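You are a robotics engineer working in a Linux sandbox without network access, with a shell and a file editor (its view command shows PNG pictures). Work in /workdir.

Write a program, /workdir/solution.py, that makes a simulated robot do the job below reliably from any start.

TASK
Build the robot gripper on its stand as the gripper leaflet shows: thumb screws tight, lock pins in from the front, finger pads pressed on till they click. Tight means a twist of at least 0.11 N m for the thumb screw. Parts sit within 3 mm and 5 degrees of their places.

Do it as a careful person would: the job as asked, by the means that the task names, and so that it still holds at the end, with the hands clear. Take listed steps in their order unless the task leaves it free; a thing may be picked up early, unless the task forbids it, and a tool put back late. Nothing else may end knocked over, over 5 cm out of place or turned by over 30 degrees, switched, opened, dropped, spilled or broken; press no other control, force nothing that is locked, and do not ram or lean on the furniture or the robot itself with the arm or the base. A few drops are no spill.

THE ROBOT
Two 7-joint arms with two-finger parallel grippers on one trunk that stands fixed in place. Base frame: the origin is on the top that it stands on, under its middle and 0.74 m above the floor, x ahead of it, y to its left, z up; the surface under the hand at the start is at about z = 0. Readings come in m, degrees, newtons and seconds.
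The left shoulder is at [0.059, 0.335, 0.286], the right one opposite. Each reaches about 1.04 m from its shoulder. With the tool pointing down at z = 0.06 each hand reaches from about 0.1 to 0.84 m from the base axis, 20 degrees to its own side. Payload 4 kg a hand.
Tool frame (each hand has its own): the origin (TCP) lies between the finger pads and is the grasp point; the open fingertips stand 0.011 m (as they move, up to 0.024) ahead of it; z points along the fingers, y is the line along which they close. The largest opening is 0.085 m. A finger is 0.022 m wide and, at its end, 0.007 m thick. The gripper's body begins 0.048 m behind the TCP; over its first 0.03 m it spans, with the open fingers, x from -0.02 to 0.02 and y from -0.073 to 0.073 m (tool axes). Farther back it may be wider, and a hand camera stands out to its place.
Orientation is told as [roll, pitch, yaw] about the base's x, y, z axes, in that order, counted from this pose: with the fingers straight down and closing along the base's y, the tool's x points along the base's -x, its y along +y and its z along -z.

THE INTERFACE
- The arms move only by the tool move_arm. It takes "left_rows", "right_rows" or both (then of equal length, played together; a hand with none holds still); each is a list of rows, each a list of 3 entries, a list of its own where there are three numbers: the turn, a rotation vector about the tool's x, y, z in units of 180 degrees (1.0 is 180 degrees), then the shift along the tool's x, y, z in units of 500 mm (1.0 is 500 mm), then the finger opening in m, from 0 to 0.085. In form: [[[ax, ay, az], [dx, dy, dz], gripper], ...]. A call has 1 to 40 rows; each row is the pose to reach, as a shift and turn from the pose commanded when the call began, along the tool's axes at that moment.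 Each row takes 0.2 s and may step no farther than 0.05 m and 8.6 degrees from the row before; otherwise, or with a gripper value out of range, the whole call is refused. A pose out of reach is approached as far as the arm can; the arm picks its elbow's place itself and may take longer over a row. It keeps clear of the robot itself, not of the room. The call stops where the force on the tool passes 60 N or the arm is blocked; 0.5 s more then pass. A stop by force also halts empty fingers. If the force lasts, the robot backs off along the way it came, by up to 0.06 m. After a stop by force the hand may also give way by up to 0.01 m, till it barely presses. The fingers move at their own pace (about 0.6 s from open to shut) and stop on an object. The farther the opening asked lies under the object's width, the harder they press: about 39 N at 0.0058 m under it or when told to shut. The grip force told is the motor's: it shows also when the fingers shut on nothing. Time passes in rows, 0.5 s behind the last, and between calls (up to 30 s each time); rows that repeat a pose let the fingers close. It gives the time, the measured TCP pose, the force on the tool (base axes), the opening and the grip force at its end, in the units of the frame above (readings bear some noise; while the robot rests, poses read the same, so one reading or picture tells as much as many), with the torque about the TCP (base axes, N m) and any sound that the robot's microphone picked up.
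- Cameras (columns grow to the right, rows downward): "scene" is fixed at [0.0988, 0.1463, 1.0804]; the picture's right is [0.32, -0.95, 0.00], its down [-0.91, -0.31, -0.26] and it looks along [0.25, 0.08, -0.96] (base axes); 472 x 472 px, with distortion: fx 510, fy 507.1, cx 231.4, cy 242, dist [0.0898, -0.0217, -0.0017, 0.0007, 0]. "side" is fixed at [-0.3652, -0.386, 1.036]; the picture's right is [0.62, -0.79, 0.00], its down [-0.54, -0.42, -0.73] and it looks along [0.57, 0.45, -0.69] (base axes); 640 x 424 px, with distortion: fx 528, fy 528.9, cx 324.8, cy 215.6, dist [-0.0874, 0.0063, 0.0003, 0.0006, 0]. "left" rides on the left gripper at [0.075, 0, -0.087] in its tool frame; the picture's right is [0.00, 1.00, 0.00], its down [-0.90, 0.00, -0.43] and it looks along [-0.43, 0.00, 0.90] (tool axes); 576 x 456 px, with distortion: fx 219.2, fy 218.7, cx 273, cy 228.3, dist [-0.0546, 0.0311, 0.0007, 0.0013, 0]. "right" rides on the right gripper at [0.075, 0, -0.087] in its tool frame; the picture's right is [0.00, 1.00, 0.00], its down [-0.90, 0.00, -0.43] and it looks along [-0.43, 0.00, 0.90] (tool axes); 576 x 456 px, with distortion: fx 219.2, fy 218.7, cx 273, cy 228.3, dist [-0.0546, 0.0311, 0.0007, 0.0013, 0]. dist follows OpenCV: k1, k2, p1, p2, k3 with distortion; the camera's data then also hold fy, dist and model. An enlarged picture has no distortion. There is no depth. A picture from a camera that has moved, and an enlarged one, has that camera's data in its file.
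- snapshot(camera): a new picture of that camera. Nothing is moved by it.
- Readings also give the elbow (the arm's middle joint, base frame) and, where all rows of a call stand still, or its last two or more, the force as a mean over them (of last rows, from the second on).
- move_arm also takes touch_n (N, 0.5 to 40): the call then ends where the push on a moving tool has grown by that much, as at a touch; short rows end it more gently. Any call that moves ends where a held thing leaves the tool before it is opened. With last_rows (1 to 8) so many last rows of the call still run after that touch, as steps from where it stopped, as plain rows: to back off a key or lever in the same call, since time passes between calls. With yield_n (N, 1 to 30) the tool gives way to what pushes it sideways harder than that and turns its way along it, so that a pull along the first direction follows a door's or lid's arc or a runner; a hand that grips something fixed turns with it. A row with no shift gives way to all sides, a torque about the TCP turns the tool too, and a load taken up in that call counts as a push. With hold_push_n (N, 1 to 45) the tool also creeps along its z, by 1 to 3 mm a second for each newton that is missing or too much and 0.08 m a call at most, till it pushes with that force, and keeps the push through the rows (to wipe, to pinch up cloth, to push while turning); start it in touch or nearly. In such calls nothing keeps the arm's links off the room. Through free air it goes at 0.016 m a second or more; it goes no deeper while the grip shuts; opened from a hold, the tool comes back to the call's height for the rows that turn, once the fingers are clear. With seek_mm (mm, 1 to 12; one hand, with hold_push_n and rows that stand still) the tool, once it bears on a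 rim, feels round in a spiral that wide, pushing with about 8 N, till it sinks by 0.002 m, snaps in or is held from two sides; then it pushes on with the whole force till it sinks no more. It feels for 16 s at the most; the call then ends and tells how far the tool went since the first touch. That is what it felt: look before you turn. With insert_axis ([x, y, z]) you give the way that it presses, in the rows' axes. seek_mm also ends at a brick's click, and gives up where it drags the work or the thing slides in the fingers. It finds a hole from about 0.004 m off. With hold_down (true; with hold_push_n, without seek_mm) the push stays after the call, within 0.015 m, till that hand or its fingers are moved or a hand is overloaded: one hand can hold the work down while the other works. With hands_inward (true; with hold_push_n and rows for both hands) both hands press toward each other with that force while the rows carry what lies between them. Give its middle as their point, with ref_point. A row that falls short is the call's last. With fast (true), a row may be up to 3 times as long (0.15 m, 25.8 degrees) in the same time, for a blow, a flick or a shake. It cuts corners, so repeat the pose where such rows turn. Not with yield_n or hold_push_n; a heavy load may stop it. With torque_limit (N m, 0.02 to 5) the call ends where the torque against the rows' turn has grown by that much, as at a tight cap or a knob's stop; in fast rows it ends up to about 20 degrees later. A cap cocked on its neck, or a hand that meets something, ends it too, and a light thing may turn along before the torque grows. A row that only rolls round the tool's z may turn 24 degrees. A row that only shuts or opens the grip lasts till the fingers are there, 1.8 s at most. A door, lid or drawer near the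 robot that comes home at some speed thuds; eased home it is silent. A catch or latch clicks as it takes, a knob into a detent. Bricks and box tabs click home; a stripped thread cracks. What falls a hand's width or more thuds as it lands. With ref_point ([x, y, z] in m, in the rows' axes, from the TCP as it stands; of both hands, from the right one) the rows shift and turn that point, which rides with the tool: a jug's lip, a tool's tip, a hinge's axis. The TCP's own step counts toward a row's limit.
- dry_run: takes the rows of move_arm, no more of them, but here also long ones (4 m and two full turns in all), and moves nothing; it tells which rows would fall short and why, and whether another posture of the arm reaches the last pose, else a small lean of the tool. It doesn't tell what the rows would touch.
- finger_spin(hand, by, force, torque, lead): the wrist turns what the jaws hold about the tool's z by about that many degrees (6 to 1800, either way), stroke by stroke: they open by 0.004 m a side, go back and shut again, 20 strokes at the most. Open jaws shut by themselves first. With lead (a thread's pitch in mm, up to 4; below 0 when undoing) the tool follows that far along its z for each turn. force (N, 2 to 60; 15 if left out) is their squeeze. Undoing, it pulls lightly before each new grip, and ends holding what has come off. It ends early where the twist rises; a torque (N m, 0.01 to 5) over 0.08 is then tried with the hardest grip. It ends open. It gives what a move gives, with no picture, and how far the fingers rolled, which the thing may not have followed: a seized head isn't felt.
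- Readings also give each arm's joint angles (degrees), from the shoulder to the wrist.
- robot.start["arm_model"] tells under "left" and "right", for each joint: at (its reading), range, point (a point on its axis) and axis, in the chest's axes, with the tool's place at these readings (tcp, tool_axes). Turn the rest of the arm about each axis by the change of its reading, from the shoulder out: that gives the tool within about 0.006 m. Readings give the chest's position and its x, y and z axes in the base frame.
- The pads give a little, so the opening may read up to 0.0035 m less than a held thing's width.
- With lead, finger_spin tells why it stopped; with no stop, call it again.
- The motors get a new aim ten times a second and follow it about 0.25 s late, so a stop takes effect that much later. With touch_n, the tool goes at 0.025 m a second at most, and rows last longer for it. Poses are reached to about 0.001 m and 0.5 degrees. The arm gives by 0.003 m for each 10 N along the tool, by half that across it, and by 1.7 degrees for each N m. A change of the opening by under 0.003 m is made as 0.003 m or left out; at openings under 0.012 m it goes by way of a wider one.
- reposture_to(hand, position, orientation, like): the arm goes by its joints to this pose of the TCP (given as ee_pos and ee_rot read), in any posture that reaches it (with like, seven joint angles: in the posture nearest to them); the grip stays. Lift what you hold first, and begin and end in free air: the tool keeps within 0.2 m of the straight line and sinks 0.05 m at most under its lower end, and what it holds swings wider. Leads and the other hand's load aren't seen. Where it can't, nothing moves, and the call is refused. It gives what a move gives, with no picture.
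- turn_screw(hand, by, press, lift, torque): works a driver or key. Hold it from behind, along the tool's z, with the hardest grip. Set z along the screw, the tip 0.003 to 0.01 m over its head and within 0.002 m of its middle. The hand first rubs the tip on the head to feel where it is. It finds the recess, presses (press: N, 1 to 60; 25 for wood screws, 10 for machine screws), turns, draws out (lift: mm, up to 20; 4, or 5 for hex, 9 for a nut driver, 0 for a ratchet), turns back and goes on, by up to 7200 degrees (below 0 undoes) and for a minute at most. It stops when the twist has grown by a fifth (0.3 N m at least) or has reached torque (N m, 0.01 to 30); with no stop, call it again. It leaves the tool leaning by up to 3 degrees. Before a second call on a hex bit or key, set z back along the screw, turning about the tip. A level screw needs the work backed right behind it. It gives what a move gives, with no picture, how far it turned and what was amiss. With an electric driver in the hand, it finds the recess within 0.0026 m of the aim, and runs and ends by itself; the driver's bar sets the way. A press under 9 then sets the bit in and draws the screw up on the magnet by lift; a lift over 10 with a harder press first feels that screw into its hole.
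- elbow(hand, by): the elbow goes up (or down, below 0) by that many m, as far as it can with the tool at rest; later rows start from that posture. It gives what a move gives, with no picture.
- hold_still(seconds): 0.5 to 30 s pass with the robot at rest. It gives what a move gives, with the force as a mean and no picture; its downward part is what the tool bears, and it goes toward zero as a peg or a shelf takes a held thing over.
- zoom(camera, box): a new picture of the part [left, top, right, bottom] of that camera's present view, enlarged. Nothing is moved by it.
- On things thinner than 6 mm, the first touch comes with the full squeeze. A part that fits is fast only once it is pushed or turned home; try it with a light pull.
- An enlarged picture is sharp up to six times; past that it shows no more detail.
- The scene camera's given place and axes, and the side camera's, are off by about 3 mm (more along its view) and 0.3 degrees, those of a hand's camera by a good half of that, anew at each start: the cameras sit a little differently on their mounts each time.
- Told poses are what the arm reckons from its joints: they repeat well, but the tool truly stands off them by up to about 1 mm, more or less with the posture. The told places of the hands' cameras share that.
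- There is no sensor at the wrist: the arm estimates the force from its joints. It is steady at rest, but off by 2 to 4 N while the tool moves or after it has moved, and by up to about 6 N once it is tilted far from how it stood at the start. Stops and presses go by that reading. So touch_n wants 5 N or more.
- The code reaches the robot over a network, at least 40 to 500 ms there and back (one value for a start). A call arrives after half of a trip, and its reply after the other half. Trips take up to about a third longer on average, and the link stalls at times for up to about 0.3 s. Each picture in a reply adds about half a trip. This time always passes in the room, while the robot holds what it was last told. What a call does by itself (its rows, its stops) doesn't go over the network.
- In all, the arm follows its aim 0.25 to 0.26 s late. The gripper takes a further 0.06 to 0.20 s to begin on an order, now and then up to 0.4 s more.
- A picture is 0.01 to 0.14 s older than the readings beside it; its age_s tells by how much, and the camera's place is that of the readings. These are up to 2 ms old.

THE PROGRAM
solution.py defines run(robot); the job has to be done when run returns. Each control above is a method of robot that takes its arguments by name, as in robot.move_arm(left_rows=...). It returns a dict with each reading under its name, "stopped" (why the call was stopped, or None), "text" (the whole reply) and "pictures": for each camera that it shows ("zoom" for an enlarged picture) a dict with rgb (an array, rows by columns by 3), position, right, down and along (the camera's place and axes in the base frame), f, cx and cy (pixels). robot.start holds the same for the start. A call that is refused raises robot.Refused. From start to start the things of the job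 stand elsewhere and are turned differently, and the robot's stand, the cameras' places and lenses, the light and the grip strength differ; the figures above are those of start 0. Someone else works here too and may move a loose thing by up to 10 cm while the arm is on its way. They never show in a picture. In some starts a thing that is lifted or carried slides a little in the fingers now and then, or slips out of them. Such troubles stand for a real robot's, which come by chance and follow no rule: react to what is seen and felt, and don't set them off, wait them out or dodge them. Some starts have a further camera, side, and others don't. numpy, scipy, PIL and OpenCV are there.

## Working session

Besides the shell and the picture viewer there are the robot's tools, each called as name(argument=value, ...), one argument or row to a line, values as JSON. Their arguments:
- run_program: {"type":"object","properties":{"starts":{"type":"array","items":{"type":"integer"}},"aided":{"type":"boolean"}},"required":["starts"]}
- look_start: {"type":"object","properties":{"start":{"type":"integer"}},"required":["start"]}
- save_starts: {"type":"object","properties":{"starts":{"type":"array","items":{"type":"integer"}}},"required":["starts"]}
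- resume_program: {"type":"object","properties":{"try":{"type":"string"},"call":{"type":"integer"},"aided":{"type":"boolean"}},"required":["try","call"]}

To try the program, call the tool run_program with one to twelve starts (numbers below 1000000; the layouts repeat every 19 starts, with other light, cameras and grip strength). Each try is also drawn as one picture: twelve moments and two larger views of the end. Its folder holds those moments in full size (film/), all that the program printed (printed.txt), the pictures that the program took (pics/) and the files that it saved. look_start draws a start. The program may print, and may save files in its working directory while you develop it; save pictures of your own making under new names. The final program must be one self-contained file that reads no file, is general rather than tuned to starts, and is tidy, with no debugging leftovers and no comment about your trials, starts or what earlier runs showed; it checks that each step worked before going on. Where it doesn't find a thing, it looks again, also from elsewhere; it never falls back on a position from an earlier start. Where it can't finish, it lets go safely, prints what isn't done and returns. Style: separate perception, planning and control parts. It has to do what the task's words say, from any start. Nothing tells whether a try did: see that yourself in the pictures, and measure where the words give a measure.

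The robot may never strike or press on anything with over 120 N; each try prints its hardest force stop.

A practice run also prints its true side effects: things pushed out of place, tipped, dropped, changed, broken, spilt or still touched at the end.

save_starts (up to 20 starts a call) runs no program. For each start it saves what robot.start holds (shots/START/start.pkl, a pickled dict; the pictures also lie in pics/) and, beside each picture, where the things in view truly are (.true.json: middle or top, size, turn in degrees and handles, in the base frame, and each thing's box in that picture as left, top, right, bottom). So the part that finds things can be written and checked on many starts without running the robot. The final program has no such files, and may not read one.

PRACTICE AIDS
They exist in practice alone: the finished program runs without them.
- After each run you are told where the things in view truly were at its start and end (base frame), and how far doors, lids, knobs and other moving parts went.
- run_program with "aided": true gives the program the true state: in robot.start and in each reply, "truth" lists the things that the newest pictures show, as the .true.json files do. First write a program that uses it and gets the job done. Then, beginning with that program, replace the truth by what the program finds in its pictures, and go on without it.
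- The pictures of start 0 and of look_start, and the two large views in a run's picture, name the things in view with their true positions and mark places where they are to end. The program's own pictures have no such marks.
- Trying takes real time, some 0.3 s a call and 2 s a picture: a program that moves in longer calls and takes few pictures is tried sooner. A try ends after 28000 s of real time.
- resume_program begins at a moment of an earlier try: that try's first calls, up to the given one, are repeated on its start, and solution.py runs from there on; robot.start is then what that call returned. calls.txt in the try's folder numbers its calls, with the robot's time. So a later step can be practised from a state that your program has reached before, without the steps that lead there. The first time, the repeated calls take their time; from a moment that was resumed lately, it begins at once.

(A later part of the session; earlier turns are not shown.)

```bash
cd /workdir; cat dev/m33_grasp.py
```

```text
from m32_motion import *
# ---8<---
class Grips:
    """All the ways to hold a kind of part: the tool's poses in the part's frame, widths and costs."""

    LEANS = np.array([0, 4, 7, 11, 15, 22, *range(30, 181, 15)])
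    SHORTS = np.array([-5, -3, -1.5, 1, 3.5, 6, 9, 13]) * MM
    ASIDES = np.array([0, 3, -3, 6, -6, 10, -10, 15, -15]) * MM

    def __init__(self, rows):
        self.tools, self.widths, self.costs = (np.array(column) for column in zip(*rows))

    @classmethod
    @functools.cache
    def of(cls, kind):
        return cls([row for pinch in kind.pinches for row in cls._round(kind, *pinch)])

    @classmethod
    def _round(cls, kind, box, axis, cost):
        corners = block(*box) * MM
        low, high, closing = corners.min(0), corners.max(0), np.eye(3)[axis]
        middle, width = (low + high) / 2, (high - low)[axis]
        face = (np.random.default_rng(0).random((600, 3)) - 0.5) * (high - low) * (1 - closing)
        for lean in cls.LEANS if kind.turns % 2 == 0 else np.r_[cls.LEANS, -cls.LEANS[1:-1]]:
            forward = turn(closing, lean) @ (X if axis == 2 else -Z)
            R = np.c_[np.cross(closing, forward), closing, forward]
            across, ahead, skin = face @ R[:, 0], face @ forward, (kind.shape.skin[:, :3] - middle) @ R
            least_bite = min(2.5 * MM, 0.3 * np.ptp(skin[:, 2]))
            for tip, aside in itertools.product(ahead.max() - cls.SHORTS, cls.ASIDES):
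                touched = (np.abs(across - aside) < 10.5 * MM) & (ahead < tip - 0.5 * MM) & (ahead > tip - 28 * MM)
                if touched.mean() < 0.15:
                    continue
                span, bite = np.hypot(np.ptp(across[touched]), np.ptp(ahead[touched])), tip - ahead[touched].mean()
                off_centre = np.hypot(across[touched].mean() - aside, min(0, bite - 6 * MM))
                offset = np.array([aside, 0, tip - fingertip(width)])
                if span > 6 * MM and bite > least_bite and cls._has_room(skin - offset, width):
                    total = (cost + 0.25 * max(0.0, 13 - span / MM) + 0.15 * off_centre / MM
                             + 0.8 * (1 - touched.mean()) + 0.2 * max(0.0, 12 - (tip - ahead.min()) / MM))
                    yield from ((pose(middle + R @ offset, R @ turn(Z, flip)), width, total) for flip in (0, 180))

    @staticmethod
    def _has_room(skin, width):
        """Whether all of the part that lies behind the fingertips fits between the pads, links and palm."""
        tip = fingertip(width)
        within = skin[(skin[:, 2] < tip) & (np.abs(skin[:, 0]) < np.where(skin[:, 2] < tip - 0.036, 0.022, 0.012))]
        room = np.interp(within[:, 2], [-0.0775, tip - 0.0445, tip - 0.036], [0.004, width / 2 - MM, width / 2 + 0.6 * MM])
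        return np.all((np.abs(within[:, 1]) < room) & (within[:, 2] > -0.046))

    def alike(self, n):
        """Which grips are turned as a given one is."""
        return np.abs(self.tools[:, :3, :3] - self.tools[n, :3, :3]).max((1, 2)) < 1e-6


class Visit:
    """A hand's call at a part's place: it comes empty and leaves with the part, or the other way round.

    way holds the offsets by which the part leaves that place, height is how high the loaded hand goes from there.
    """

    BACK = 0.06

    def __init__(self, hand, part_pose, grip, width, opening, way):
        self.hand, self.part_pose, self.grip, self.width = hand, part_pose, grip, width
        self.opening, self.way, self.height, self.posture = opening, way, CRUISE, None

    @property
    def tool(self):
        return self.part_pose @ self.grip

    def empty_path(self):
        back = self.tool @ pose((0, 0, -self.BACK))
        return [back, cruising(back)]

    def loaded_path(self):
        out = [shifted(self.tool, offset) for offset in self.way]
        return [*out, cruising(out[-1], self.height)]

    def path(self, taking):
        poses = [*self.empty_path()[::-1], self.tool, *self.loaded_path()]
        return poses if taking else poses[::-1]


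class Site:
    """What it costs to take or leave a part at a pose: by hand, grip and likeness of the pose.

    The costs are low guesses at first, and made true for those grips that come into question.
    rest is the site at which a part that is left here comes to lie.
    """

    STEEPEST = 62
    MARGINS = (0, 1, 2, 3, 5, 8, 12)

    def __init__(self, kind, T, relief, way, spare, motions=None, seat=None, grips=None):
        self.kind, self.grips = kind, grips or Grips.of(kind)
        self.relief, self.motions, self.seat = relief, motions, seat
        self.poses, self.way, self.spare, self.rest = T @ kind.likenesses, np.array(way), spare, self
        upward = np.einsum("lj,gjk->glk", self.poses[:, 2, :3], self.grips.tools[:, :3, :3])
        tilt, sight = (np.degrees(np.arccos(np.clip(upward @ v, -1, 1))) for v in (-Z, unit(NOMINAL_MOUNT[:3, 3])))
        cost = np.where(tilt < self.STEEPEST, (tilt / 36) ** 2 + tilt / 45 + np.maximum(0, sight - 55) / 15, np.inf)
        self.cost, self.checked = np.array([cost, cost]), np.isinf(cost).all(1)

    def shun(self, tool):
        """Raises the cost of the grips that are close to a pose of the tool."""
        self.cost += 3 * (np.abs(self.poses @ self.grips.tools[:, None] - tool)[..., :3, :].max((2, 3)) < 0.2)

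    def check(self, chosen):
        """Adds what crowding and the arm's posture cost to some grips; false if they all had it."""
        new = np.setdiff1d(chosen, np.flatnonzero(self.checked))
        self.checked[new] = True
        for width in np.unique(self.grips.widths[new]):
            same = new[self.grips.widths[new] == width]
            rows, likenesses = np.nonzero(np.isfinite(self.cost[:, same]).any(0))
            tools = self.poses[likenesses] @ self.grips.tools[same[rows]]
            self.cost[:, same[rows], likenesses] += self._crowding(tools, width)
            if self.motions:
                self.cost[:, same[rows], likenesses] += [self.motions.strain(hand, tools) for hand in HANDS]
        return len(new) > 0

    def _crowding(self, tools, width):
        wide, gap = width + self.spare, np.full(len(tools), 0.005)
        checks = ([(wide, True, 0, 0), (wide, False, 0, 0), (width, False, 0, 0)]
                  + [(wide, False, back, 0) for back in (0.012, 0.03, Visit.BACK)]
                  + [(width, False, 0, offset * share) for offset in self.way for share in (0.5, 1)])
        for opening, coarse, back, offset in checks:
            points, margins = hand_points(round(opening / MM), coarse)
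            for batch in np.array_split(np.flatnonzero(gap >= 0), len(tools) // 50 + 1):
                gaps = self.relief.gap(carried(tools[batch], points - back * Z) + offset) - margins
                gap[batch] = np.minimum(gap[batch], gaps.min(1, initial=1) + 1e-6)
        return np.where(gap < 0, np.inf, np.interp(gap / MM, (0, 1, 2, 3, 5), (5, 1.8, 0.8, 0.3, 0)))

    def visit(self, h, n, taking):
        """The cheapest visit with a hand and grip, if the arm can follow it; if not, it is struck off."""
        likeness, width = np.argmin(self.cost[h, n]), self.grips.widths[n]
        visit = Visit(HANDS[h], self.poses[likeness], self.grips.tools[n], width, width + self.spare, self.way)
        if not self.seat:
            visit.height = self.motions.carrying_height(visit.loaded_path()[-2], width,
                                                        self.kind.load(inverse(visit.grip)))
        route = self.motions.route(visit.hand, visit.path(taking)) if np.isfinite(self.cost[h, n, likeness]) else None
        if route is None:
            self.cost[h, self.grips.alike(n), likeness] = np.inf
            return None
        visit.posture = route[0]
        return visit

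    def best_visit(self, hands, taking):
        """The cheapest visit of all with one of some hands (None: there is none)."""
        allowed = np.where(np.isin(HANDS, hands), 0, np.inf)[:, None]
        while True:
            leg = Leg(self, self, self.grips.costs + self.cost.min(2) + allowed)
            if np.isinf(leg.cost):
                return None
            visit = None if leg.check() else self.visit(leg.h, leg.n, taking)
            if visit:
                return visit


class Leg:
    """A part's move in one grip from one site to the next, with the cheapest hand and grip for it."""

    def __init__(self, start, end, costs):
        self.start, self.end, self.costs = start, end, costs
        self.h, self.n = np.unravel_index(np.argmin(costs), costs.shape)
        self.cost = costs[self.h, self.n]

    def check(self):
        """Has the cheapest grips checked at both sites; false if the very cheapest already was."""
        chosen = np.argsort(self.costs.min(0))[:6 + 100 // len(self.start.poses)]
        unchecked = [site for site in (self.start, self.end) if not site.checked[self.n]]
        return any([site.check(chosen) for site in unchecked])


class Transfers:
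    """Plans how a part gets to its seat: straight there, or by way of the bench to be gripped anew."""

    TAKING, LEAVING, DETOUR, HAND_CHANGE = 0.011, 0.005, 8.0, 0.4

    def __init__(self, motions, scene):
        self.motions, self.scene = motions, scene

    def _relief(self, point, part):
        return Relief(self.scene.near(point, 0.25, [part]), point, 0.22, MM, Site.MARGINS)

    def way_out(self, part, seat):
        """How a part gets free: along its axis out of a holder or its seat, else upward, else sideways first."""
        kind, others = part.kind, self.scene.near(part.middle, part.kind.shape.radius + 0.05, [part])
        for holder in (*self.scene.holders(kind), seat):
            if holder.holds(part):
                return [holder.pose[:3, 2] * (kind.travel + 0.006)]
        skin = place(part.pose, kind.shape.skin[:, :3])

        def touches(way):
            steps = np.vstack([np.linspace(a, b, 13)[1:] for a, b in itertools.pairwise([0 * Z, *way, way[-1] + 0.06 * Z])])
            points = skin + steps[:, None]
            return sum(shape.filled(place(inverse(T), points), -0.7 * MM).sum() for shape, T in others)

        upward = [0.02 * Z]
        if not touches(upward):
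            return upward
        sideways = [[0.003 * Z, 0.003 * Z + turn(Z, yaw) @ X * length]
                    for length in (0.012, 0.03) for yaw in range(0, 360, 30)]
        return min([upward, *sideways], key=touches)

    def free_spots(self, count, hand):
        """Bare places on the bench for a hand, roomy ones near the stand first."""
        middle, half = self.scene.area
        spots = np.mgrid[-1:1:40j, -1:1:56j].reshape(2, -1).T * (half - 0.07) + middle
        room = np.max([r * (self.motions.relief.gap(np.c_[spots, np.full(len(spots), r + MM)]) >= r - 1e-6)
                       for r in (0.045, 0.06, 0.07, 0.085)], 0)
        near_arm = np.linalg.norm(spots - self.motions.arms[hand].shoulder[:2], axis=1)
        cost = np.linalg.norm(spots - middle, axis=1) - 8 * room + 3 * np.abs(np.clip(near_arm, 0.36, 0.55) - near_arm)
        cost[room == 0] = np.inf
        for _ in range(count):
            best = np.argmin(cost)
            if np.isfinite(cost[best]):
                yield np.r_[spots[best], 0]
            cost[np.linalg.norm(spots - spots[best], axis=1) < 0.1] = np.inf

    @staticmethod
    @functools.cache
    def _bare_bench(kind):
        """A site on an empty bench for each steady way to lie, and as a last resort one just over it."""
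        bare, sites = Relief([], (0, 0), 0.01, MM, Site.MARGINS), []
        for up, tips in kind.steady_rests:
            on, over = (Site(kind, kind.lying(up, at=height * Z), bare, [0.02 * Z], Transfers.TAKING)
                        for height in (0, 0.006))
            on.cost += 30 / tips
            over.cost += 30 / tips + 10
            over.rest = on
            sites += [on, over]
        return sites

    def _cheapest_legs(self, start, stops, end):
        """The cheapest chain of legs from one site to another by way of any of the stops."""
        origins = [start, *dict.fromkeys(stop.rest for stop in stops)]
        costs = {site: site.cost.min(2) for site in (*origins, *stops, end)}
        legs = {(a, b): Leg(a, b, start.grips.costs + costs[a] + costs[b])
                for a in origins for b in (*stops, end) if a is not b.rest}
        chains = {a: [legs[a, end]] for a in origins}
        for _ in range(3):
            chains = {a: min([chain, *[[legs[a, b], *chains[b.rest]] for b in stops if b.rest is not a]],
                             key=lambda chain: sum(leg.cost + self.DETOUR for leg in chain))
                      for a, chain in chains.items()}
        return chains[start]

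    def _set_down(self, part, leg, onward):
        """A visit that ends a leg on the bench such that the next leg can begin there."""
        for spot in self.free_spots(6, HANDS[leg.h]):
            relief, options = self._relief(spot, part), []
            for yaw in range(0, 360, 30):
                T = pose(spot, turn(Z, yaw)) @ leg.end.poses[0]
                site = Site(part.kind, T, relief, [0.02 * Z], self.TAKING, self.motions)
                site.check([leg.n, onward.n])
                options += [(site.cost[leg.h, leg.n].min() + site.cost[h, onward.n].min()
                             + self.HAND_CHANGE * (h != leg.h), site, h)
                            for h in ([onward.h] if onward.end.seat else [0, 1])]
            for cost, site, h in sorted(options, key=lambda option: option[0])[:4]:
                leaving = site.visit(leg.h, leg.n, False) if np.isfinite(cost) else None
                if leaving and site.visit(h, onward.n, True):
                    return leaving
        return None

    def seat_site(self, part, seat, grips=None):
        kind, goal = part.kind, seat.pose
        return Site(kind, goal @ pose((0, 0, kind.falls)), self._relief(goal[:3, 3], part),
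                    [goal[:3, 2] * (kind.travel + 0.006)], self.LEAVING if seat.push else self.TAKING,
                    self.motions, seat, grips)

    def set_aside(self, part, hand, grip, planned=None):
        """A visit that leaves a part on the bench in the grip that it is in: as planned, or else as best it can."""
        kind = part.kind
        hanging = np.linalg.solve(grip.tools[0, :3, :3].T, -Z)
        stances = [(up, 0) for up, _ in kind.steady_rests] + [(hanging, height) for height in (0, 0.005, 0.012)]
        choices = [[kind.lying(up, yaw, spot + height * Z) for yaw in (0, 180, 90, -90)]
                   for (up, height), spot in itertools.product(stances, self.free_spots(3, hand))]
        for poses in ([[planned.part_pose]] if planned else []) + choices:
            relief = self._relief(poses[0][:3, 3], part)
            for T in poses:
                visit = Site(kind, T, relief, [0.02 * Z], self.TAKING, self.motions, grips=grip).best_visit([hand], False)
                if visit:
                    return visit
        raise Trouble(f"no place found to lay the {kind.name} down")

    def nudge(self, part, offset):
        """A visit that grips a fitted part to slide it by an offset (None: there is no room)."""
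        self.motions.furnish(self.scene)
        return Site(part.kind, part.pose, self._relief(part.middle, part), [offset], 0.008,
                    self.motions).best_visit(HANDS, True)

    def _holder_site(self, part, holder):
        site = self.seat_site(part, holder)
        if part.kind is CAMERA:
            site.rest = Site(CAMERA, holder.pose @ CRADLE_SAG, site.relief, site.way, self.TAKING, self.motions)
        return site

    def _stops(self, part):
        """Where a part can be left to be gripped anew: in a free upright holder, or on the bench."""
        free = [holder for holder in self.scene.holders(part.kind) if holder.pose[2, 2] > 0.9 and all(
            np.linalg.norm(other.middle - holder.pose[:3, 3]) > 0.5 * other.kind.shape.radius + 0.02
            for other in self.scene.parts if other is not part)]
        return [self._holder_site(part, holder) for holder in free] + self._bare_bench(part.kind)

    def plan(self, part, seat, hand_in_use, shunned=()):
        """The next leg of a part's way to its seat: a visit to take it and one to leave it.

        Also gives the seat or holder that it is left in (None: on the bench).
        shunned are poses of the tool at which something went wrong before.
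        """
        kind, grips = part.kind, Grips.of(part.kind)
        self.motions.furnish(self.scene)
        start = Site(kind, part.pose, self._relief(part.middle, part), self.way_out(part, seat),
                     self.TAKING, self.motions)
        start.cost[HANDS.index(other_hand(hand_in_use))] += self.HAND_CHANGE
        end, stops = self.seat_site(part, seat), self._stops(part)
        for site, tool in itertools.product((start, end), shunned):
            site.shun(tool)
        for _ in range(600):
            legs = self._cheapest_legs(start, stops, end)
            first = legs[0]
            if any(np.isinf(leg.cost) for leg in legs):
                break
            if any([leg.check() for leg in legs]):
                continue
            visits = [site.visit(leg.h, leg.n, site is leg.start)
                      for leg in legs for site in (leg.start, leg.end) if site.motions]
            if not all(visits):
                continue
            leaving = visits[1] if first.end.seat else self._set_down(part, first, legs[1])
            if leaving:
                return visits[0], leaving, first.end.seat
            start.cost[first.h, grips.alike(first.n)] = np.inf
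        raise Lost(part, "can't be gripped as it seems to lie")
```

run_program(
  starts=[1004,1009,1010,1012,1013,1014,1015,1016,1017,1018],
)

```text
start 1004: the program ran to its end; ended at 1732 s after 871 calls; force stops 0; side effects: none; picture: runs/042_start1004/film.png
truly, at the start (base frame, m): jaw rack middle [0.322, 0.12, 0.026], turned -87.0 degrees; gripper finger middle [0.277, 0.202, 0.042], turned -77.0 degrees; lock pin middle [0.16, 0.159, 0.026], turned -77.0 degrees; jaw sensor middle [0.251, 0.015, 0.033], turned -77.0 degrees; jaw rack middle [0.511, -0.38, 0.018], turned -104.0 degrees; gripper finger middle [0.42, -0.271, 0.042], turned -89.0 degrees; lock pin middle [0.296, -0.288, 0.026], turned -89.0 degrees; jaw sensor middle [0.353, -0.448, 0.033], turned -89.0 degrees; jaw pinion middle [0.265, -0.099, 0.012], turned 116.0 degrees; gripper cover middle [0.417, -0.398, 0.019], turned -89.0 degrees; wrist camera middle [0.17, -0.17, 0.01], turned -127.0 degrees; finger pad middle [0.184, 0.012, 0.019], turned -77.0 degrees; thumb screw middle [0.239, 0.066, 0.027], turned 103.0 degrees; finger pad middle [0.287, -0.437, 0.019], turned -89.0 degrees; thumb screw middle [0.334, -0.393, 0.026], turned 152.0 degrees; right parts board middle [0.349, -0.366, 0.018], turned -89.0 degrees
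truly, at the end (base frame, m): jaw rack middle [0.352, -0.132, 0.076], turned -90.0 degrees; gripper finger middle [0.359, -0.169, 0.109], turned 90.0 degrees; lock pin middle [0.352, -0.175, 0.085], turned -90.0 degrees; jaw sensor middle [0.325, -0.078, 0.069], turned 90.0 degrees; jaw rack middle [0.365, -0.148, 0.076], turned 90.0 degrees; gripper finger middle [0.359, -0.111, 0.109], turned -90.0 degrees; lock pin middle [0.352, -0.105, 0.085], turned -90.0 degrees; jaw sensor middle [0.325, -0.202, 0.069], turned 90.0 degrees; jaw pinion middle [0.358, -0.14, 0.07], turned 31.0 degrees; gripper cover middle [0.359, -0.14, 0.073], turned -90.0 degrees; wrist camera middle [0.32, -0.14, 0.063], turned -90.0 degrees; finger pad middle [0.359, -0.121, 0.136], turned 90.0 degrees; thumb screw middle [0.358, -0.076, 0.081], turned -42.0 degrees; finger pad middle [0.359, -0.159, 0.136], turned 90.0 degrees; thumb screw middle [0.358, -0.204, 0.081], turned -82.0 degrees
Trying again: the right arm was stopped on its way (stopped (right hand): the held thing left the tool).
Looking again: the wrist camera has slipped out of the fingers.
The gripper is built.
calls 871 cpu 333

start 1009: the program ran to its end; ended at 1625 s after 760 calls; force stops 0; side effects: none; picture: runs/042_start1009/film.png
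truly, at the start (base frame, m): jaw rack middle [0.173, 0.222, 0.018], turned -130.0 degrees; gripper finger middle [0.439, 0.426, 0.042], turned -94.0 degrees; lock pin middle [0.315, 0.419, 0.026], turned -94.0 degrees; jaw sensor middle [0.359, 0.255, 0.033], turned -94.0 degrees; jaw rack middle [0.448, 0.156, 0.018], turned -158.0 degrees; gripper finger middle [0.456, -0.094, 0.042], turned 89.0 degrees; lock pin middle [0.318, -0.08, 0.026], turned -96.0 degrees; jaw sensor middle [0.356, -0.246, 0.033], turned -96.0 degrees; jaw pinion middle [0.241, 0.094, 0.012], turned -60.0 degrees; gripper cover middle [0.425, -0.204, 0.019], turned -96.0 degrees; wrist camera middle [0.099, 0.101, 0.01], turned -147.0 degrees; finger pad middle [0.298, 0.282, 0.019], turned 131.0 degrees; thumb screw middle [0.363, 0.306, 0.027], turned 86.0 degrees; finger pad middle [0.292, -0.227, 0.019], turned -96.0 degrees; thumb screw middle [0.362, -0.195, 0.027], turned 84.0 degrees; left parts board middle [0.361, 0.337, 0.018], turned -94.0 degrees
truly, at the end (base frame, m): jaw rack middle [0.365, 0.052, 0.076], turned 90.0 degrees; gripper finger middle [0.359, 0.032, 0.109], turned 90.0 degrees; lock pin middle [0.352, 0.026, 0.085], turned -90.0 degrees; jaw sensor middle [0.325, 0.122, 0.069], turned 90.0 degrees; jaw rack middle [0.352, 0.068, 0.076], turned -90.0 degrees; gripper finger middle [0.359, 0.09, 0.109], turned -90.0 degrees; lock pin middle [0.352, 0.096, 0.085], turned -90.0 degrees; jaw sensor middle [0.325, -0.002, 0.069], turned 90.0 degrees; jaw pinion middle [0.358, 0.06, 0.07], turned -151.0 degrees; gripper cover middle [0.358, 0.059, 0.073], turned -90.0 degrees; wrist camera middle [0.32, 0.06, 0.063], turned -90.0 degrees; finger pad middle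 [0.359, 0.081, 0.137], turned -90.0 degrees; thumb screw middle [0.358, 0.124, 0.081], turned -116.0 degrees; finger pad middle [0.359, 0.042, 0.136], turned -90.0 degrees; thumb screw middle [0.358, -0.004, 0.081], turned 140.0 degrees
The gripper is built.
calls 760 cpu 229

start 1010: the program ran to its end; ended at 1669 s after 741 calls; force stops 0; side effects: none; picture: runs/042_start1010/film.png
truly, at the start (base frame, m): jaw rack middle [0.078, 0.204, 0.018], turned 153.0 degrees; gripper finger middle [0.44, 0.337, 0.042], turned -57.0 degrees; lock pin middle [0.308, 0.347, 0.026], turned -86.0 degrees; jaw sensor middle [0.374, 0.19, 0.033], turned -86.0 degrees; jaw rack middle [0.253, 0.075, 0.018], turned -152.0 degrees; gripper finger middle [0.425, -0.044, 0.042], turned -81.0 degrees; lock pin middle [0.305, -0.078, 0.026], turned -81.0 degrees; jaw sensor middle [0.386, -0.229, 0.033], turned -81.0 degrees; jaw pinion middle [0.569, 0.441, 0.012], turned -174.0 degrees; gripper cover middle [0.441, -0.169, 0.019], turned -81.0 degrees; wrist camera middle [0.472, 0.128, 0.01], turned -175.0 degrees; finger pad middle [0.308, 0.198, 0.019], turned -86.0 degrees; thumb screw middle [0.371, 0.242, 0.027], turned 94.0 degrees; finger pad middle [0.319, -0.227, 0.019], turned -81.0 degrees; thumb screw middle [0.377, -0.177, 0.027], turned 99.0 degrees; left parts board middle [0.365, 0.272, 0.018], turned -86.0 degrees
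truly, at the end (base frame, m): jaw rack middle [0.365, 0.053, 0.076], turned 90.0 degrees; gripper finger middle [0.359, 0.032, 0.109], turned 90.0 degrees; lock pin middle [0.352, 0.026, 0.085], turned -91.0 degrees; jaw sensor middle [0.325, 0.122, 0.069], turned 90.0 degrees; jaw rack middle [0.352, 0.068, 0.076], turned -90.0 degrees; gripper finger middle [0.359, 0.09, 0.109], turned -90.0 degrees; lock pin middle [0.352, 0.095, 0.085], turned -91.0 degrees; jaw sensor middle [0.325, -0.002, 0.069], turned 90.0 degrees; jaw pinion middle [0.358, 0.06, 0.07], turned 91.0 degrees; gripper cover middle [0.359, 0.06, 0.073], turned -90.0 degrees; wrist camera middle [0.32, 0.06, 0.063], turned -90.0 degrees; finger pad middle [0.359, 0.08, 0.136], turned 89.0 degrees; thumb screw middle [0.358, 0.124, 0.081], turned -42.0 degrees; finger pad middle [0.359, 0.042, 0.136], turned -90.0 degrees; thumb screw middle [0.358, -0.004, 0.081], turned 136.0 degrees
The gripper is built.
calls 741 cpu 215

start 1012: the program ran to its end; ended at 1553 s after 775 calls; force stops 0; side effects: none; picture: runs/042_start1012/film.png
truly, at the start (base frame, m): jaw rack middle [0.076, 0.181, 0.018], turned -177.0 degrees; gripper finger middle [0.343, 0.363, 0.042], turned -84.0 degrees; lock pin middle [0.221, 0.336, 0.026], turned -84.0 degrees; jaw sensor middle [0.292, 0.181, 0.033], turned -84.0 degrees; jaw rack middle [0.098, 0.004, 0.018], turned 134.0 degrees; gripper finger middle [0.324, -0.145, 0.042], turned 174.0 degrees; lock pin middle [0.209, -0.211, 0.026], turned -60.0 degrees; jaw sensor middle [0.339, -0.321, 0.033], turned -60.0 degrees; jaw pinion middle [0.463, 0.356, 0.012], turned -150.0 degrees; gripper cover middle [0.369, -0.246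, 0.019], turned -60.0 degrees; wrist camera middle [0.375, 0.071, 0.01], turned -52.0 degrees; finger pad middle [0.215, 0.206, 0.019], turned -113.0 degrees; thumb screw middle [0.287, 0.232, 0.027], turned 96.0 degrees; finger pad middle [0.269, -0.311, 0.019], turned -134.0 degrees; thumb screw middle [0.303, -0.232, 0.018], turned 31.0 degrees; gripper leaflet middle [0.581, -0.052, 0.133], turned -98.0 degrees
truly, at the end (base frame, m): jaw rack middle [0.315, 0.002, 0.076], turned 90.0 degrees; gripper finger middle [0.308, -0.018, 0.109], turned 90.0 degrees; lock pin middle [0.301, -0.024, 0.085], turned -93.0 degrees; jaw sensor middle [0.275, 0.072, 0.069], turned 91.0 degrees; jaw rack middle [0.302, 0.019, 0.076], turned -90.0 degrees; gripper finger middle [0.309, 0.04, 0.109], turned -90.0 degrees; lock pin middle [0.302, 0.046, 0.085], turned -91.0 degrees; jaw sensor middle [0.275, -0.052, 0.069], turned 90.0 degrees; jaw pinion middle [0.308, 0.01, 0.07], turned 88.0 degrees; gripper cover middle [0.308, 0.01, 0.073], turned -90.0 degrees; wrist camera middle [0.27, 0.01, 0.063], turned -90.0 degrees; finger pad middle [0.309, 0.03, 0.136], turned 90.0 degrees; thumb screw middle [0.308, 0.074, 0.081], turned -24.0 degrees; finger pad middle [0.308, -0.008, 0.136], turned -90.0 degrees; thumb screw middle [0.308, -0.054, 0.081], turned 130.0 degrees
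The gripper is built.
calls 775 cpu 234

start 1013: the program ran to its end; ended at 1925 s after 1023 calls; force stops 0; side effects: none; picture: runs/042_start1013/film.png
truly, at the start (base frame, m): jaw rack middle [0.568, 0.288, 0.018], turned 39.0 degrees; gripper finger middle [0.383, 0.297, 0.042], turned -62.0 degrees; lock pin middle [0.248, 0.281, 0.026], turned -78.0 degrees; jaw sensor middle [0.336, 0.135, 0.033], turned -78.0 degrees; jaw rack middle [0.183, -0.098, 0.018], turned 166.0 degrees; gripper finger middle [0.341, -0.189, 0.042], turned -97.0 degrees; lock pin middle [0.217, -0.189, 0.026], turned -97.0 degrees; jaw sensor middle [0.252, -0.356, 0.033], turned -97.0 degrees; jaw pinion middle [0.275, 0.031, 0.012], turned -60.0 degrees; gripper cover middle [0.322, -0.314, 0.019], turned -97.0 degrees; wrist camera middle [0.148, -0.246, 0.016], turned -139.0 degrees; finger pad middle [0.275, 0.119, 0.019], turned 113.0 degrees; thumb screw middle [0.325, 0.186, 0.027], turned 102.0 degrees; finger pad middle [0.211, -0.32, 0.019], turned 155.0 degrees; thumb screw middle [0.259, -0.304, 0.027], turned 83.0 degrees; left parts board middle [0.315, 0.215, 0.018], turned -78.0 degrees
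truly, at the end (base frame, m): jaw rack middle [0.365, -0.047, 0.076], turned 90.0 degrees; gripper finger middle [0.359, -0.068, 0.109], turned 90.0 degrees; lock pin middle [0.352, -0.074, 0.085], turned -91.0 degrees; jaw sensor middle [0.325, 0.022, 0.069], turned 90.0 degrees; jaw rack middle [0.351, -0.032, 0.076], turned -90.0 degrees; gripper finger middle [0.359, -0.011, 0.109], turned -90.0 degrees; lock pin middle [0.352, -0.005, 0.085], turned -92.0 degrees; jaw sensor middle [0.325, -0.102, 0.069], turned 89.0 degrees; jaw pinion middle [0.358, -0.04, 0.07], turned 4.0 degrees; gripper cover middle [0.358, -0.04, 0.073], turned -90.0 degrees; wrist camera middle [0.32, -0.04, 0.063], turned -90.0 degrees; finger pad middle [0.359, -0.02, 0.136], turned -91.0 degrees; thumb screw middle [0.358, 0.024, 0.081], turned -44.0 degrees; finger pad middle [0.359, -0.059, 0.136], turned 90.0 degrees; thumb screw middle [0.358, -0.104, 0.081], turned 138.0 degrees
Trying again: the lock pin doesn't go in.
Trying again: the lock pin doesn't go in.
The gripper is built.
calls 1023 cpu 244

start 1014: the program ran to its end; ended at 1484 s after 747 calls; force stops 0; side effects: none; picture: runs/042_start1014/film.png
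truly, at the start (base frame, m): jaw rack middle [0.155, 0.074, 0.018], turned 156.0 degrees; gripper finger middle [0.44, 0.381, 0.042], turned -91.0 degrees; lock pin middle [0.316, 0.368, 0.026], turned -91.0 degrees; jaw sensor middle [0.368, 0.206, 0.033], turned -91.0 degrees; jaw rack middle [0.24, 0.086, 0.018], turned -112.0 degrees; gripper finger middle [0.429, -0.092, 0.042], turned 152.0 degrees; lock pin middle [0.298, -0.129, 0.026], turned -84.0 degrees; jaw sensor middle [0.371, -0.283, 0.033], turned -84.0 degrees; jaw pinion middle [0.448, 0.199, 0.02], turned 84.0 degrees; gripper cover middle [0.43, -0.227, 0.019], turned -84.0 degrees; wrist camera middle [0.482, 0.003, 0.01], turned 120.0 degrees; finger pad middle [0.306, 0.243, 0.019], turned 45.0 degrees; thumb screw middle [0.369, 0.258, 0.027], turned 89.0 degrees; finger pad middle [0.304, -0.278, 0.019], turned -84.0 degrees; thumb screw middle [0.366, -0.231, 0.027], turned 96.0 degrees; left parts board middle [0.366, 0.288, 0.018], turned -91.0 degrees
truly, at the end (base frame, m): jaw rack middle [0.365, 0.052, 0.076], turned 90.0 degrees; gripper finger middle [0.358, 0.032, 0.109], turned 90.0 degrees; lock pin middle [0.352, 0.026, 0.085], turned -91.0 degrees; jaw sensor middle [0.325, 0.122, 0.069], turned 90.0 degrees; jaw rack middle [0.352, 0.068, 0.076], turned -90.0 degrees; gripper finger middle [0.359, 0.089, 0.109], turned -90.0 degrees; lock pin middle [0.352, 0.095, 0.085], turned -91.0 degrees; jaw sensor middle [0.325, -0.002, 0.069], turned -90.0 degrees; jaw pinion middle [0.358, 0.06, 0.07], turned -30.0 degrees; gripper cover middle [0.358, 0.06, 0.073], turned -90.0 degrees; wrist camera middle [0.32, 0.06, 0.063], turned -90.0 degrees; finger pad middle [0.359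, 0.079, 0.136], turned -90.0 degrees; thumb screw middle [0.358, 0.124, 0.081], turned -43.0 degrees; finger pad middle [0.358, 0.042, 0.136], turned -90.0 degrees; thumb screw middle [0.358, -0.004, 0.081], turned 155.0 degrees
The gripper is built.
calls 747 cpu 213

start 1015: the program ran to its end; ended at 1975 s after 812 calls; force stops 0; side effects: none; picture: runs/042_start1015/film.png
truly, at the start (base frame, m): jaw rack middle [0.139, 0.2, 0.018], turned 163.0 degrees; gripper finger middle [0.399, 0.391, 0.042], turned -31.0 degrees; lock pin middle [0.294, 0.363, 0.026], turned -88.0 degrees; jaw sensor middle [0.357, 0.204, 0.033], turned -88.0 degrees; jaw rack middle [0.165, -0.213, 0.018], turned -138.0 degrees; gripper finger middle [0.448, -0.114, 0.042], turned -99.0 degrees; lock pin middle [0.324, -0.109, 0.026], turned -99.0 degrees; jaw sensor middle [0.353, -0.277, 0.033], turned -99.0 degrees; jaw pinion middle [0.195, 0.276, 0.012], turned -104.0 degrees; gripper cover middle [0.424, -0.238, 0.019], turned -99.0 degrees; wrist camera middle [0.264, -0.332, 0.01], turned 107.0 degrees; finger pad middle [0.29, 0.214, 0.019], turned -88.0 degrees; thumb screw middle [0.293, 0.255, 0.026], turned -14.0 degrees; finger pad middle [0.289, -0.255, 0.019], turned -99.0 degrees; thumb screw middle [0.361, -0.226, 0.027], turned 81.0 degrees; gripper leaflet middle [0.632, 0.164, 0.133], turned -91.0 degrees
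truly, at the end (base frame, m): jaw rack middle [0.351, 0.068, 0.076], turned -90.0 degrees; gripper finger middle [0.359, 0.032, 0.109], turned 90.0 degrees; lock pin middle [0.352, 0.026, 0.085], turned -90.0 degrees; jaw sensor middle [0.325, 0.122, 0.069], turned 90.0 degrees; jaw rack middle [0.365, 0.053, 0.076], turned 90.0 degrees; gripper finger middle [0.358, 0.09, 0.109], turned -90.0 degrees; lock pin middle [0.351, 0.096, 0.085], turned -91.0 degrees; jaw sensor middle [0.325, -0.002, 0.069], turned -90.0 degrees; jaw pinion middle [0.358, 0.06, 0.07], turned 0.0 degrees; gripper cover middle [0.358, 0.06, 0.073], turned -90.0 degrees; wrist camera middle [0.32, 0.06, 0.063], turned -90.0 degrees; finger pad middle [0.358, 0.08, 0.137], turned 90.0 degrees; thumb screw middle [0.358, 0.124, 0.081], turned 72.0 degrees; finger pad middle [0.359, 0.042, 0.136], turned -90.0 degrees; thumb screw middle [0.358, -0.004, 0.081], turned 140.0 degrees
Looking again: the thumb screw isn't where it was.
The gripper is built.
calls 812 cpu 253

start 1016: the program ran to its end; ended at 1769 s after 775 calls; force stops 0; side effects: none; picture: runs/042_start1016/film.png
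truly, at the start (base frame, m): jaw rack middle [0.422, 0.002, 0.018], turned -122.0 degrees; gripper finger middle [0.293, 0.185, 0.042], turned -95.0 degrees; lock pin middle [0.168, 0.18, 0.026], turned -95.0 degrees; jaw sensor middle [0.21, 0.015, 0.033], turned -95.0 degrees; jaw rack middle [0.211, -0.138, 0.018], turned -74.0 degrees; gripper finger middle [0.349, -0.277, 0.042], turned 155.0 degrees; lock pin middle [0.209, -0.302, 0.026], turned -86.0 degrees; jaw sensor middle [0.275, -0.459, 0.033], turned -86.0 degrees; jaw pinion middle [0.163, -0.01, 0.02], turned -11.0 degrees; gripper cover middle [0.336, -0.405, 0.019], turned -86.0 degrees; wrist camera middle [0.508, -0.17, 0.01], turned 95.0 degrees; finger pad middle [0.149, 0.045, 0.019], turned 6.0 degrees; thumb screw middle [0.214, 0.067, 0.027], turned 85.0 degrees; finger pad middle [0.209, -0.452, 0.019], turned -86.0 degrees; thumb screw middle [0.272, -0.407, 0.027], turned 94.0 degrees; gripper leaflet middle [0.644, -0.075, 0.133], turned -85.0 degrees
truly, at the end (base frame, m): jaw rack middle [0.352, -0.133, 0.076], turned -90.0 degrees; gripper finger middle [0.359, -0.17, 0.109], turned 90.0 degrees; lock pin middle [0.352, -0.175, 0.085], turned -90.0 degrees; jaw sensor middle [0.325, -0.078, 0.069], turned 90.0 degrees; jaw rack middle [0.365, -0.148, 0.076], turned 90.0 degrees; gripper finger middle [0.359, -0.112, 0.109], turned -90.0 degrees; lock pin middle [0.352, -0.106, 0.085], turned -87.0 degrees; jaw sensor middle [0.325, -0.202, 0.069], turned 90.0 degrees; jaw pinion middle [0.358, -0.14, 0.07], turned -117.0 degrees; gripper cover middle [0.359, -0.14, 0.073], turned -90.0 degrees; wrist camera middle [0.32, -0.14, 0.063], turned -90.0 degrees; finger pad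 middle [0.359, -0.122, 0.136], turned -91.0 degrees; thumb screw middle [0.358, -0.076, 0.081], turned -40.0 degrees; finger pad middle [0.359, -0.16, 0.137], turned -90.0 degrees; thumb screw middle [0.358, -0.204, 0.081], turned -178.0 degrees
Looking again: the rack isn't where it was.
The gripper is built.
calls 775 cpu 233

start 1017: the program ran to its end; ended at 1764 s after 770 calls; force stops 0; side effects: none; picture: runs/042_start1017/film.png
truly, at the start (base frame, m): jaw rack middle [0.346, 0.494, 0.018], turned 132.0 degrees; gripper finger middle [0.402, 0.365, 0.042], turned 29.0 degrees; lock pin middle [0.286, 0.374, 0.026], turned -90.0 degrees; jaw sensor middle [0.342, 0.213, 0.033], turned -90.0 degrees; jaw rack middle [0.281, 0.141, 0.018], turned 174.0 degrees; gripper finger middle [0.268, 0.014, 0.042], turned -68.0 degrees; lock pin middle [0.159, -0.048, 0.026], turned -68.0 degrees; jaw sensor middle [0.272, -0.175, 0.033], turned -68.0 degrees; jaw pinion middle [0.23, 0.276, 0.017], turned 131.0 degrees; gripper cover middle [0.312, -0.105, 0.019], turned -68.0 degrees; wrist camera middle [0.262, 0.069, 0.01], turned 0.0 degrees; finger pad middle [0.289, 0.209, 0.019], turned 88.0 degrees; thumb screw middle [0.342, 0.265, 0.027], turned 90.0 degrees; finger pad middle [0.207, -0.189, 0.019], turned -68.0 degrees; thumb screw middle [0.253, -0.127, 0.027], turned 112.0 degrees; gripper leaflet middle [0.594, -0.064, 0.133], turned -93.0 degrees
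truly, at the end (base frame, m): jaw rack middle [0.365, 0.051, 0.076], turned 90.0 degrees; gripper finger middle [0.359, 0.031, 0.109], turned 90.0 degrees; lock pin middle [0.352, 0.024, 0.085], turned -90.0 degrees; jaw sensor middle [0.325, 0.122, 0.069], turned 90.0 degrees; jaw rack middle [0.352, 0.068, 0.076], turned -90.0 degrees; gripper finger middle [0.359, 0.089, 0.109], turned -90.0 degrees; lock pin middle [0.352, 0.095, 0.085], turned -90.0 degrees; jaw sensor middle [0.325, -0.002, 0.069], turned 90.0 degrees; jaw pinion middle [0.358, 0.06, 0.07], turned -30.0 degrees; gripper cover middle [0.359, 0.06, 0.073], turned -90.0 degrees; wrist camera middle [0.32, 0.06, 0.063], turned -90.0 degrees; finger pad middle [0.359, 0.078, 0.136], turned 89.0 degrees; thumb screw middle [0.358, 0.124, 0.081], turned -40.0 degrees; finger pad middle [0.359, 0.041, 0.136], turned -90.0 degrees; thumb screw middle [0.358, -0.004, 0.081], turned 135.0 degrees
The gripper is built.
calls 770 cpu 216

start 1018: the program ran to its end; ended at 1746 s after 773 calls; force stops 0; side effects: none; picture: runs/042_start1018/film.png
truly, at the start (base frame, m): jaw rack middle [0.271, 0.126, 0.024], turned 96.0 degrees; gripper finger middle [0.39, 0.346, 0.042], turned -67.0 degrees; lock pin middle [0.276, 0.342, 0.026], turned -89.0 degrees; jaw sensor middle [0.335, 0.182, 0.033], turned -89.0 degrees; jaw rack middle [0.156, 0.024, 0.018], turned 29.0 degrees; gripper finger middle [0.446, -0.129, 0.042], turned -95.0 degrees; lock pin middle [0.321, -0.133, 0.026], turned -95.0 degrees; jaw sensor middle [0.362, -0.298, 0.033], turned -95.0 degrees; jaw pinion middle [0.473, 0.281, 0.012], turned 91.0 degrees; gripper cover middle [0.43, -0.254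, 0.019], turned -95.0 degrees; wrist camera middle [0.271, -0.02, 0.01], turned 88.0 degrees; finger pad middle [0.269, 0.193, 0.019], turned -89.0 degrees; thumb screw middle [0.334, 0.234, 0.027], turned 91.0 degrees; finger pad middle [0.297, -0.28, 0.019], turned -95.0 degrees; thumb screw middle [0.366, -0.247, 0.027], turned 85.0 degrees; right parts board middle [0.365, -0.216, 0.018], turned -95.0 degrees
truly, at the end (base frame, m): jaw rack middle [0.351, 0.068, 0.076], turned -90.0 degrees; gripper finger middle [0.358, 0.032, 0.109], turned 90.0 degrees; lock pin middle [0.352, 0.026, 0.085], turned -91.0 degrees; jaw sensor middle [0.325, 0.122, 0.069], turned -90.0 degrees; jaw rack middle [0.365, 0.053, 0.076], turned 90.0 degrees; gripper finger middle [0.358, 0.09, 0.109], turned -90.0 degrees; lock pin middle [0.351, 0.095, 0.085], turned -91.0 degrees; jaw sensor middle [0.325, -0.002, 0.069], turned -90.0 degrees; jaw pinion middle [0.358, 0.06, 0.07], turned 3.0 degrees; gripper cover middle [0.358, 0.06, 0.073], turned -90.0 degrees; wrist camera middle [0.32, 0.06, 0.063], turned -90.0 degrees; finger pad middle [0.358, 0.08, 0.137], turned 89.0 degrees; thumb screw middle [0.358, 0.124, 0.081], turned -43.0 degrees; finger pad middle [0.358, 0.043, 0.136], turned -90.0 degrees; thumb screw middle [0.358, -0.004, 0.081], turned 140.0 degrees
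The gripper is built.
calls 773 cpu 229
```

```bash
cd /workdir; FIT=1 dev/lg 042_start1013 '==== lock pin 0' '==== finger pad 0' | cut -c1-150 | grep -v 'press\|like\|STOP row . touch\|STOP row .. touch\|  \. pin\|housing' | head -90
```

```text
==== lock pin 0 (state_397) cpu 169
== plan lock pin left w=12.8 tilt 1>15 to=seat grip <0.00 -21.51 18.00 | -69.3 69.3 69.3> 0.8s
  . held <-0.09 -0.02 0.03 | 0.0 -0.1 -0.0>
  . finger n=1 e=0.91 p=1.00 s=0.68 by <0.58 0.87 -0.05 | -0.1 -0.2 -0.2>
  . finger n=2 e=0.90 p=0.95 s=0.68 by <-0.02 0.10 0.04 | -0.1 -0.0 -0.2>
  * touch 0.02771 <0.16 0.39 27.71 | 0.6 0.2 -0.1>
  * touch 0.02772 <0.39 -0.25 27.72 | -0.4 -0.1 -0.2>
  . held <-0.51 0.06 -0.12 | -0.0 -0.1 0.1>
  * touch 0.02821 <-0.83 -0.07 28.21 | 0.3 0.1 0.4>
  * touch 0.02773 <0.23 -0.17 27.73 | -0.2 -0.3 -0.3>
  . held <-0.41 0.04 -0.06 | -0.0 -0.1 0.1>
  * touch 0.02813 <-0.14 0.28 28.13 | 0.3 0.0 0.1>
  * touch 0.02766 <-0.22 0.95 27.66 | -0.1 0.3 -0.1>
  . held <-0.28 0.01 -0.01 | -0.0 -0.1 0.0>
  * touch 0.02738 <0.34 -0.53 27.38 | -0.0 -0.1 0.2>
  . held <-0.28 0.00 -0.00 | -0.0 -0.1 -0.0>
  * end 0.02942 <-1.55 0.04 29.42 | -0.1 -0.6 0.3>
  . finger n=1 e=0.89 p=0.95 s=0.82 by <-0.18 0.08 0.13 | -0.1 0.1 -0.1>
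  . finger n=2 e=0.88 p=0.95 s=0.85 by <-0.13 0.14 -0.27 | -0.1 0.0 -0.2>
  * touch 0.02784 <0.56 0.45 27.84 | 0.0 -0.1 0.1>
  . held <-0.36 -0.05 -0.03 | 0.0 -0.1 -0.1>
  * touch 0.02734 <-0.56 -0.98 27.34 | 0.2 0.1 -0.2>
  . held <-0.39 -0.02 -0.04 | 0.0 -0.0 -0.0>
  * touch 0.02602 <-0.13 1.11 26.02 | 0.4 0.3 0.0>
  . held <-7.17 0.00 1.23 | -0.0 24.7 0.0> True
  * end 0.02829 <0.53 -8.29 28.29 | -25.0 -0.1 0.1>
!! Trying again: the lock pin doesn't go in.
== plan lock pin right w=12.8 tilt 24>7 to=bench grip <0.00 -21.51 5.00 | -69.3 69.3 69.3> 2.0s
  . held <0.21 0.02 0.09 | -0.0 -0.1 0.0>
== plan lock pin right w=12.8 tilt 8>15 to=seat grip <0.00 -21.51 18.00 | -69.3 -69.3 -69.3> 0.7s
  . held <-2.18 0.00 2.34 | -0.0 -1.0 -0.1> True
  . finger n=1 e=0.86 p=0.92 s=0.29 by <0.21 -0.14 -0.00 | -0.1 -0.1 -0.1>
  . finger n=2 e=0.85 p=1.00 s=0.29 by <-0.09 0.08 0.21 | -0.1 -0.0 -0.2>
  * touch 0.02422 <-0.41 0.43 24.22 | -0.0 -0.2 -0.2>
  * touch 0.02443 <0.81 -0.87 24.43 | -0.0 0.2 0.3>
  * touch 0.02441 <-0.50 1.15 24.41 | 0.2 0.3 -0.1>
  * touch 0.0245 <0.19 -0.25 24.50 | 0.2 -0.3 -0.2>
  * touch 0.02429 <0.20 -0.31 24.29 | -0.1 0.2 -0.1>
  . held <-0.08 -0.01 -0.06 | 0.0 -0.1 0.0>
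  * touch 0.02431 <-0.10 0.18 24.31 | 0.1 -0.3 -0.1>
  * touch 0.0241 <-0.14 0.58 24.10 | 0.1 0.2 0.4>
  * end 0.02866 <-2.17 0.91 28.66 | 0.0 0.3 0.4>
  . finger n=1 e=0.86 p=0.92 s=0.31 by <0.56 -0.04 -0.02 | -0.0 -0.2 0.3>
  . finger n=2 e=0.82 p=1.00 s=0.31 by <0.10 0.11 0.18 | 0.1 -0.0 0.2>
  * touch 0.02442 <0.29 0.25 24.42 | 0.2 -0.1 -0.0>
  * touch 0.02411 <-0.08 0.12 24.11 | 0.4 -0.3 0.1>
  * touch 0.02415 <-0.53 -0.14 24.15 | -0.2 0.1 0.2>
  * touch 0.0238 <0.21 0.97 23.80 | 0.1 0.0 -0.2>
  * touch 0.02376 <0.09 -0.91 23.76 | 0.3 0.0 -0.1>
  * touch 0.02388 <0.12 0.52 23.88 | -0.6 0.0 -0.1>
  * touch 0.02384 <-0.18 -0.80 23.84 | 0.2 0.0 -0.0>
  * end 0.0289 <-1.45 0.02 28.90 | 0.1 0.0 -0.1>
  . finger n=1 e=0.88 p=0.91 s=0.29 by <0.21 -0.11 -0.01 | -0.1 -0.1 -0.0>
  . finger n=2 e=0.83 p=1.00 s=0.29 by <0.09 -0.17 -0.36 | -0.1 -0.0 -0.1>
  * touch 0.0231 <0.32 -0.04 23.10 | 0.1 -0.3 0.1>
  * touch 0.02283 <0.18 0.90 22.83 | 0.2 -0.4 0.3>
  * push 0.02144 <0.20 0.59 21.44 | 0.2 -0.1 0.0>
  * end 0.02144 <0.20 0.59 21.44 | 0.2 -0.1 0.0>
!! Trying again: the lock pin doesn't go in.
== plan lock pin right w=12.8 tilt 8>0 to=seat grip <0.00 -21.51 18.00 | -69.3 69.3 69.3> 0.6s
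  . held <-0.26 0.09 -0.07 | -0.0 -0.3 0.2>
  . finger n=1 e=0.85 p=0.95 s=0.82 by <1.35 1.10 0.05 | -0.0 -0.1 -0.3>
  . finger n=2 e=0.85 p=1.00 s=0.88 by <-0.24 0.03 -0.11 | -0.2 -0.1 -0.2>
  * touch 0.02826 <-0.12 0.11 28.26 | 0.1 -0.2 0.2>
  * touch 0.02035 <0.32 0.68 20.35 | 0.1 0.3 0.1>
  * touch 0.000488 <0.18 0.45 0.49 | 0.2 0.3 0.1>
  * push 0.0005549 <0.08 2.32 0.55 | 0.1 0.3 0.1>
  * end 0.0005549 <0.08 2.32 0.55 | 0.1 0.3 0.1>
  * misfit <0.28 -0.02 -1.00 | -0.0 -0.0 0.0>
  * closed 0.001557
==== lock pin 1 (state_679) cpu 190
== plan lock pin right w=12.8 tilt 15>0 to=seat grip <0.00 -18.01 18.00 | -69.3 -69.3 -69.3> 0.5s
  . held <-0.16 0.01 0.06 | -0.0 -0.0 -0.0>
  . finger n=1 e=0.82 p=0.93 s=0.39 by <-1.36 0.96 -0.19 | 0.1 0.2 0.1>
  . finger n=2 e=0.83 p=1.00 s=0.39 by <-0.05 0.13 -0.27 | 0.1 0.1 0.0>
  * touch 0.02047 <-0.18 0.01 20.47 | -0.1 0.1 0.2>
  * touch -0.0009293 <0.36 0.02 -0.93 | -0.1 0.1 0.1>
  * push -0.002628 <0.12 -0.18 -2.63 | -0.1 0.1 0.2>
  * end -0.002628 <0.12 -0.18 -2.63 | -0.1 0.1 0.2>
  * misfit <0.26 -0.13 -0.87 | 0.3 0.1 0.0>
  * closed 0.001388
```

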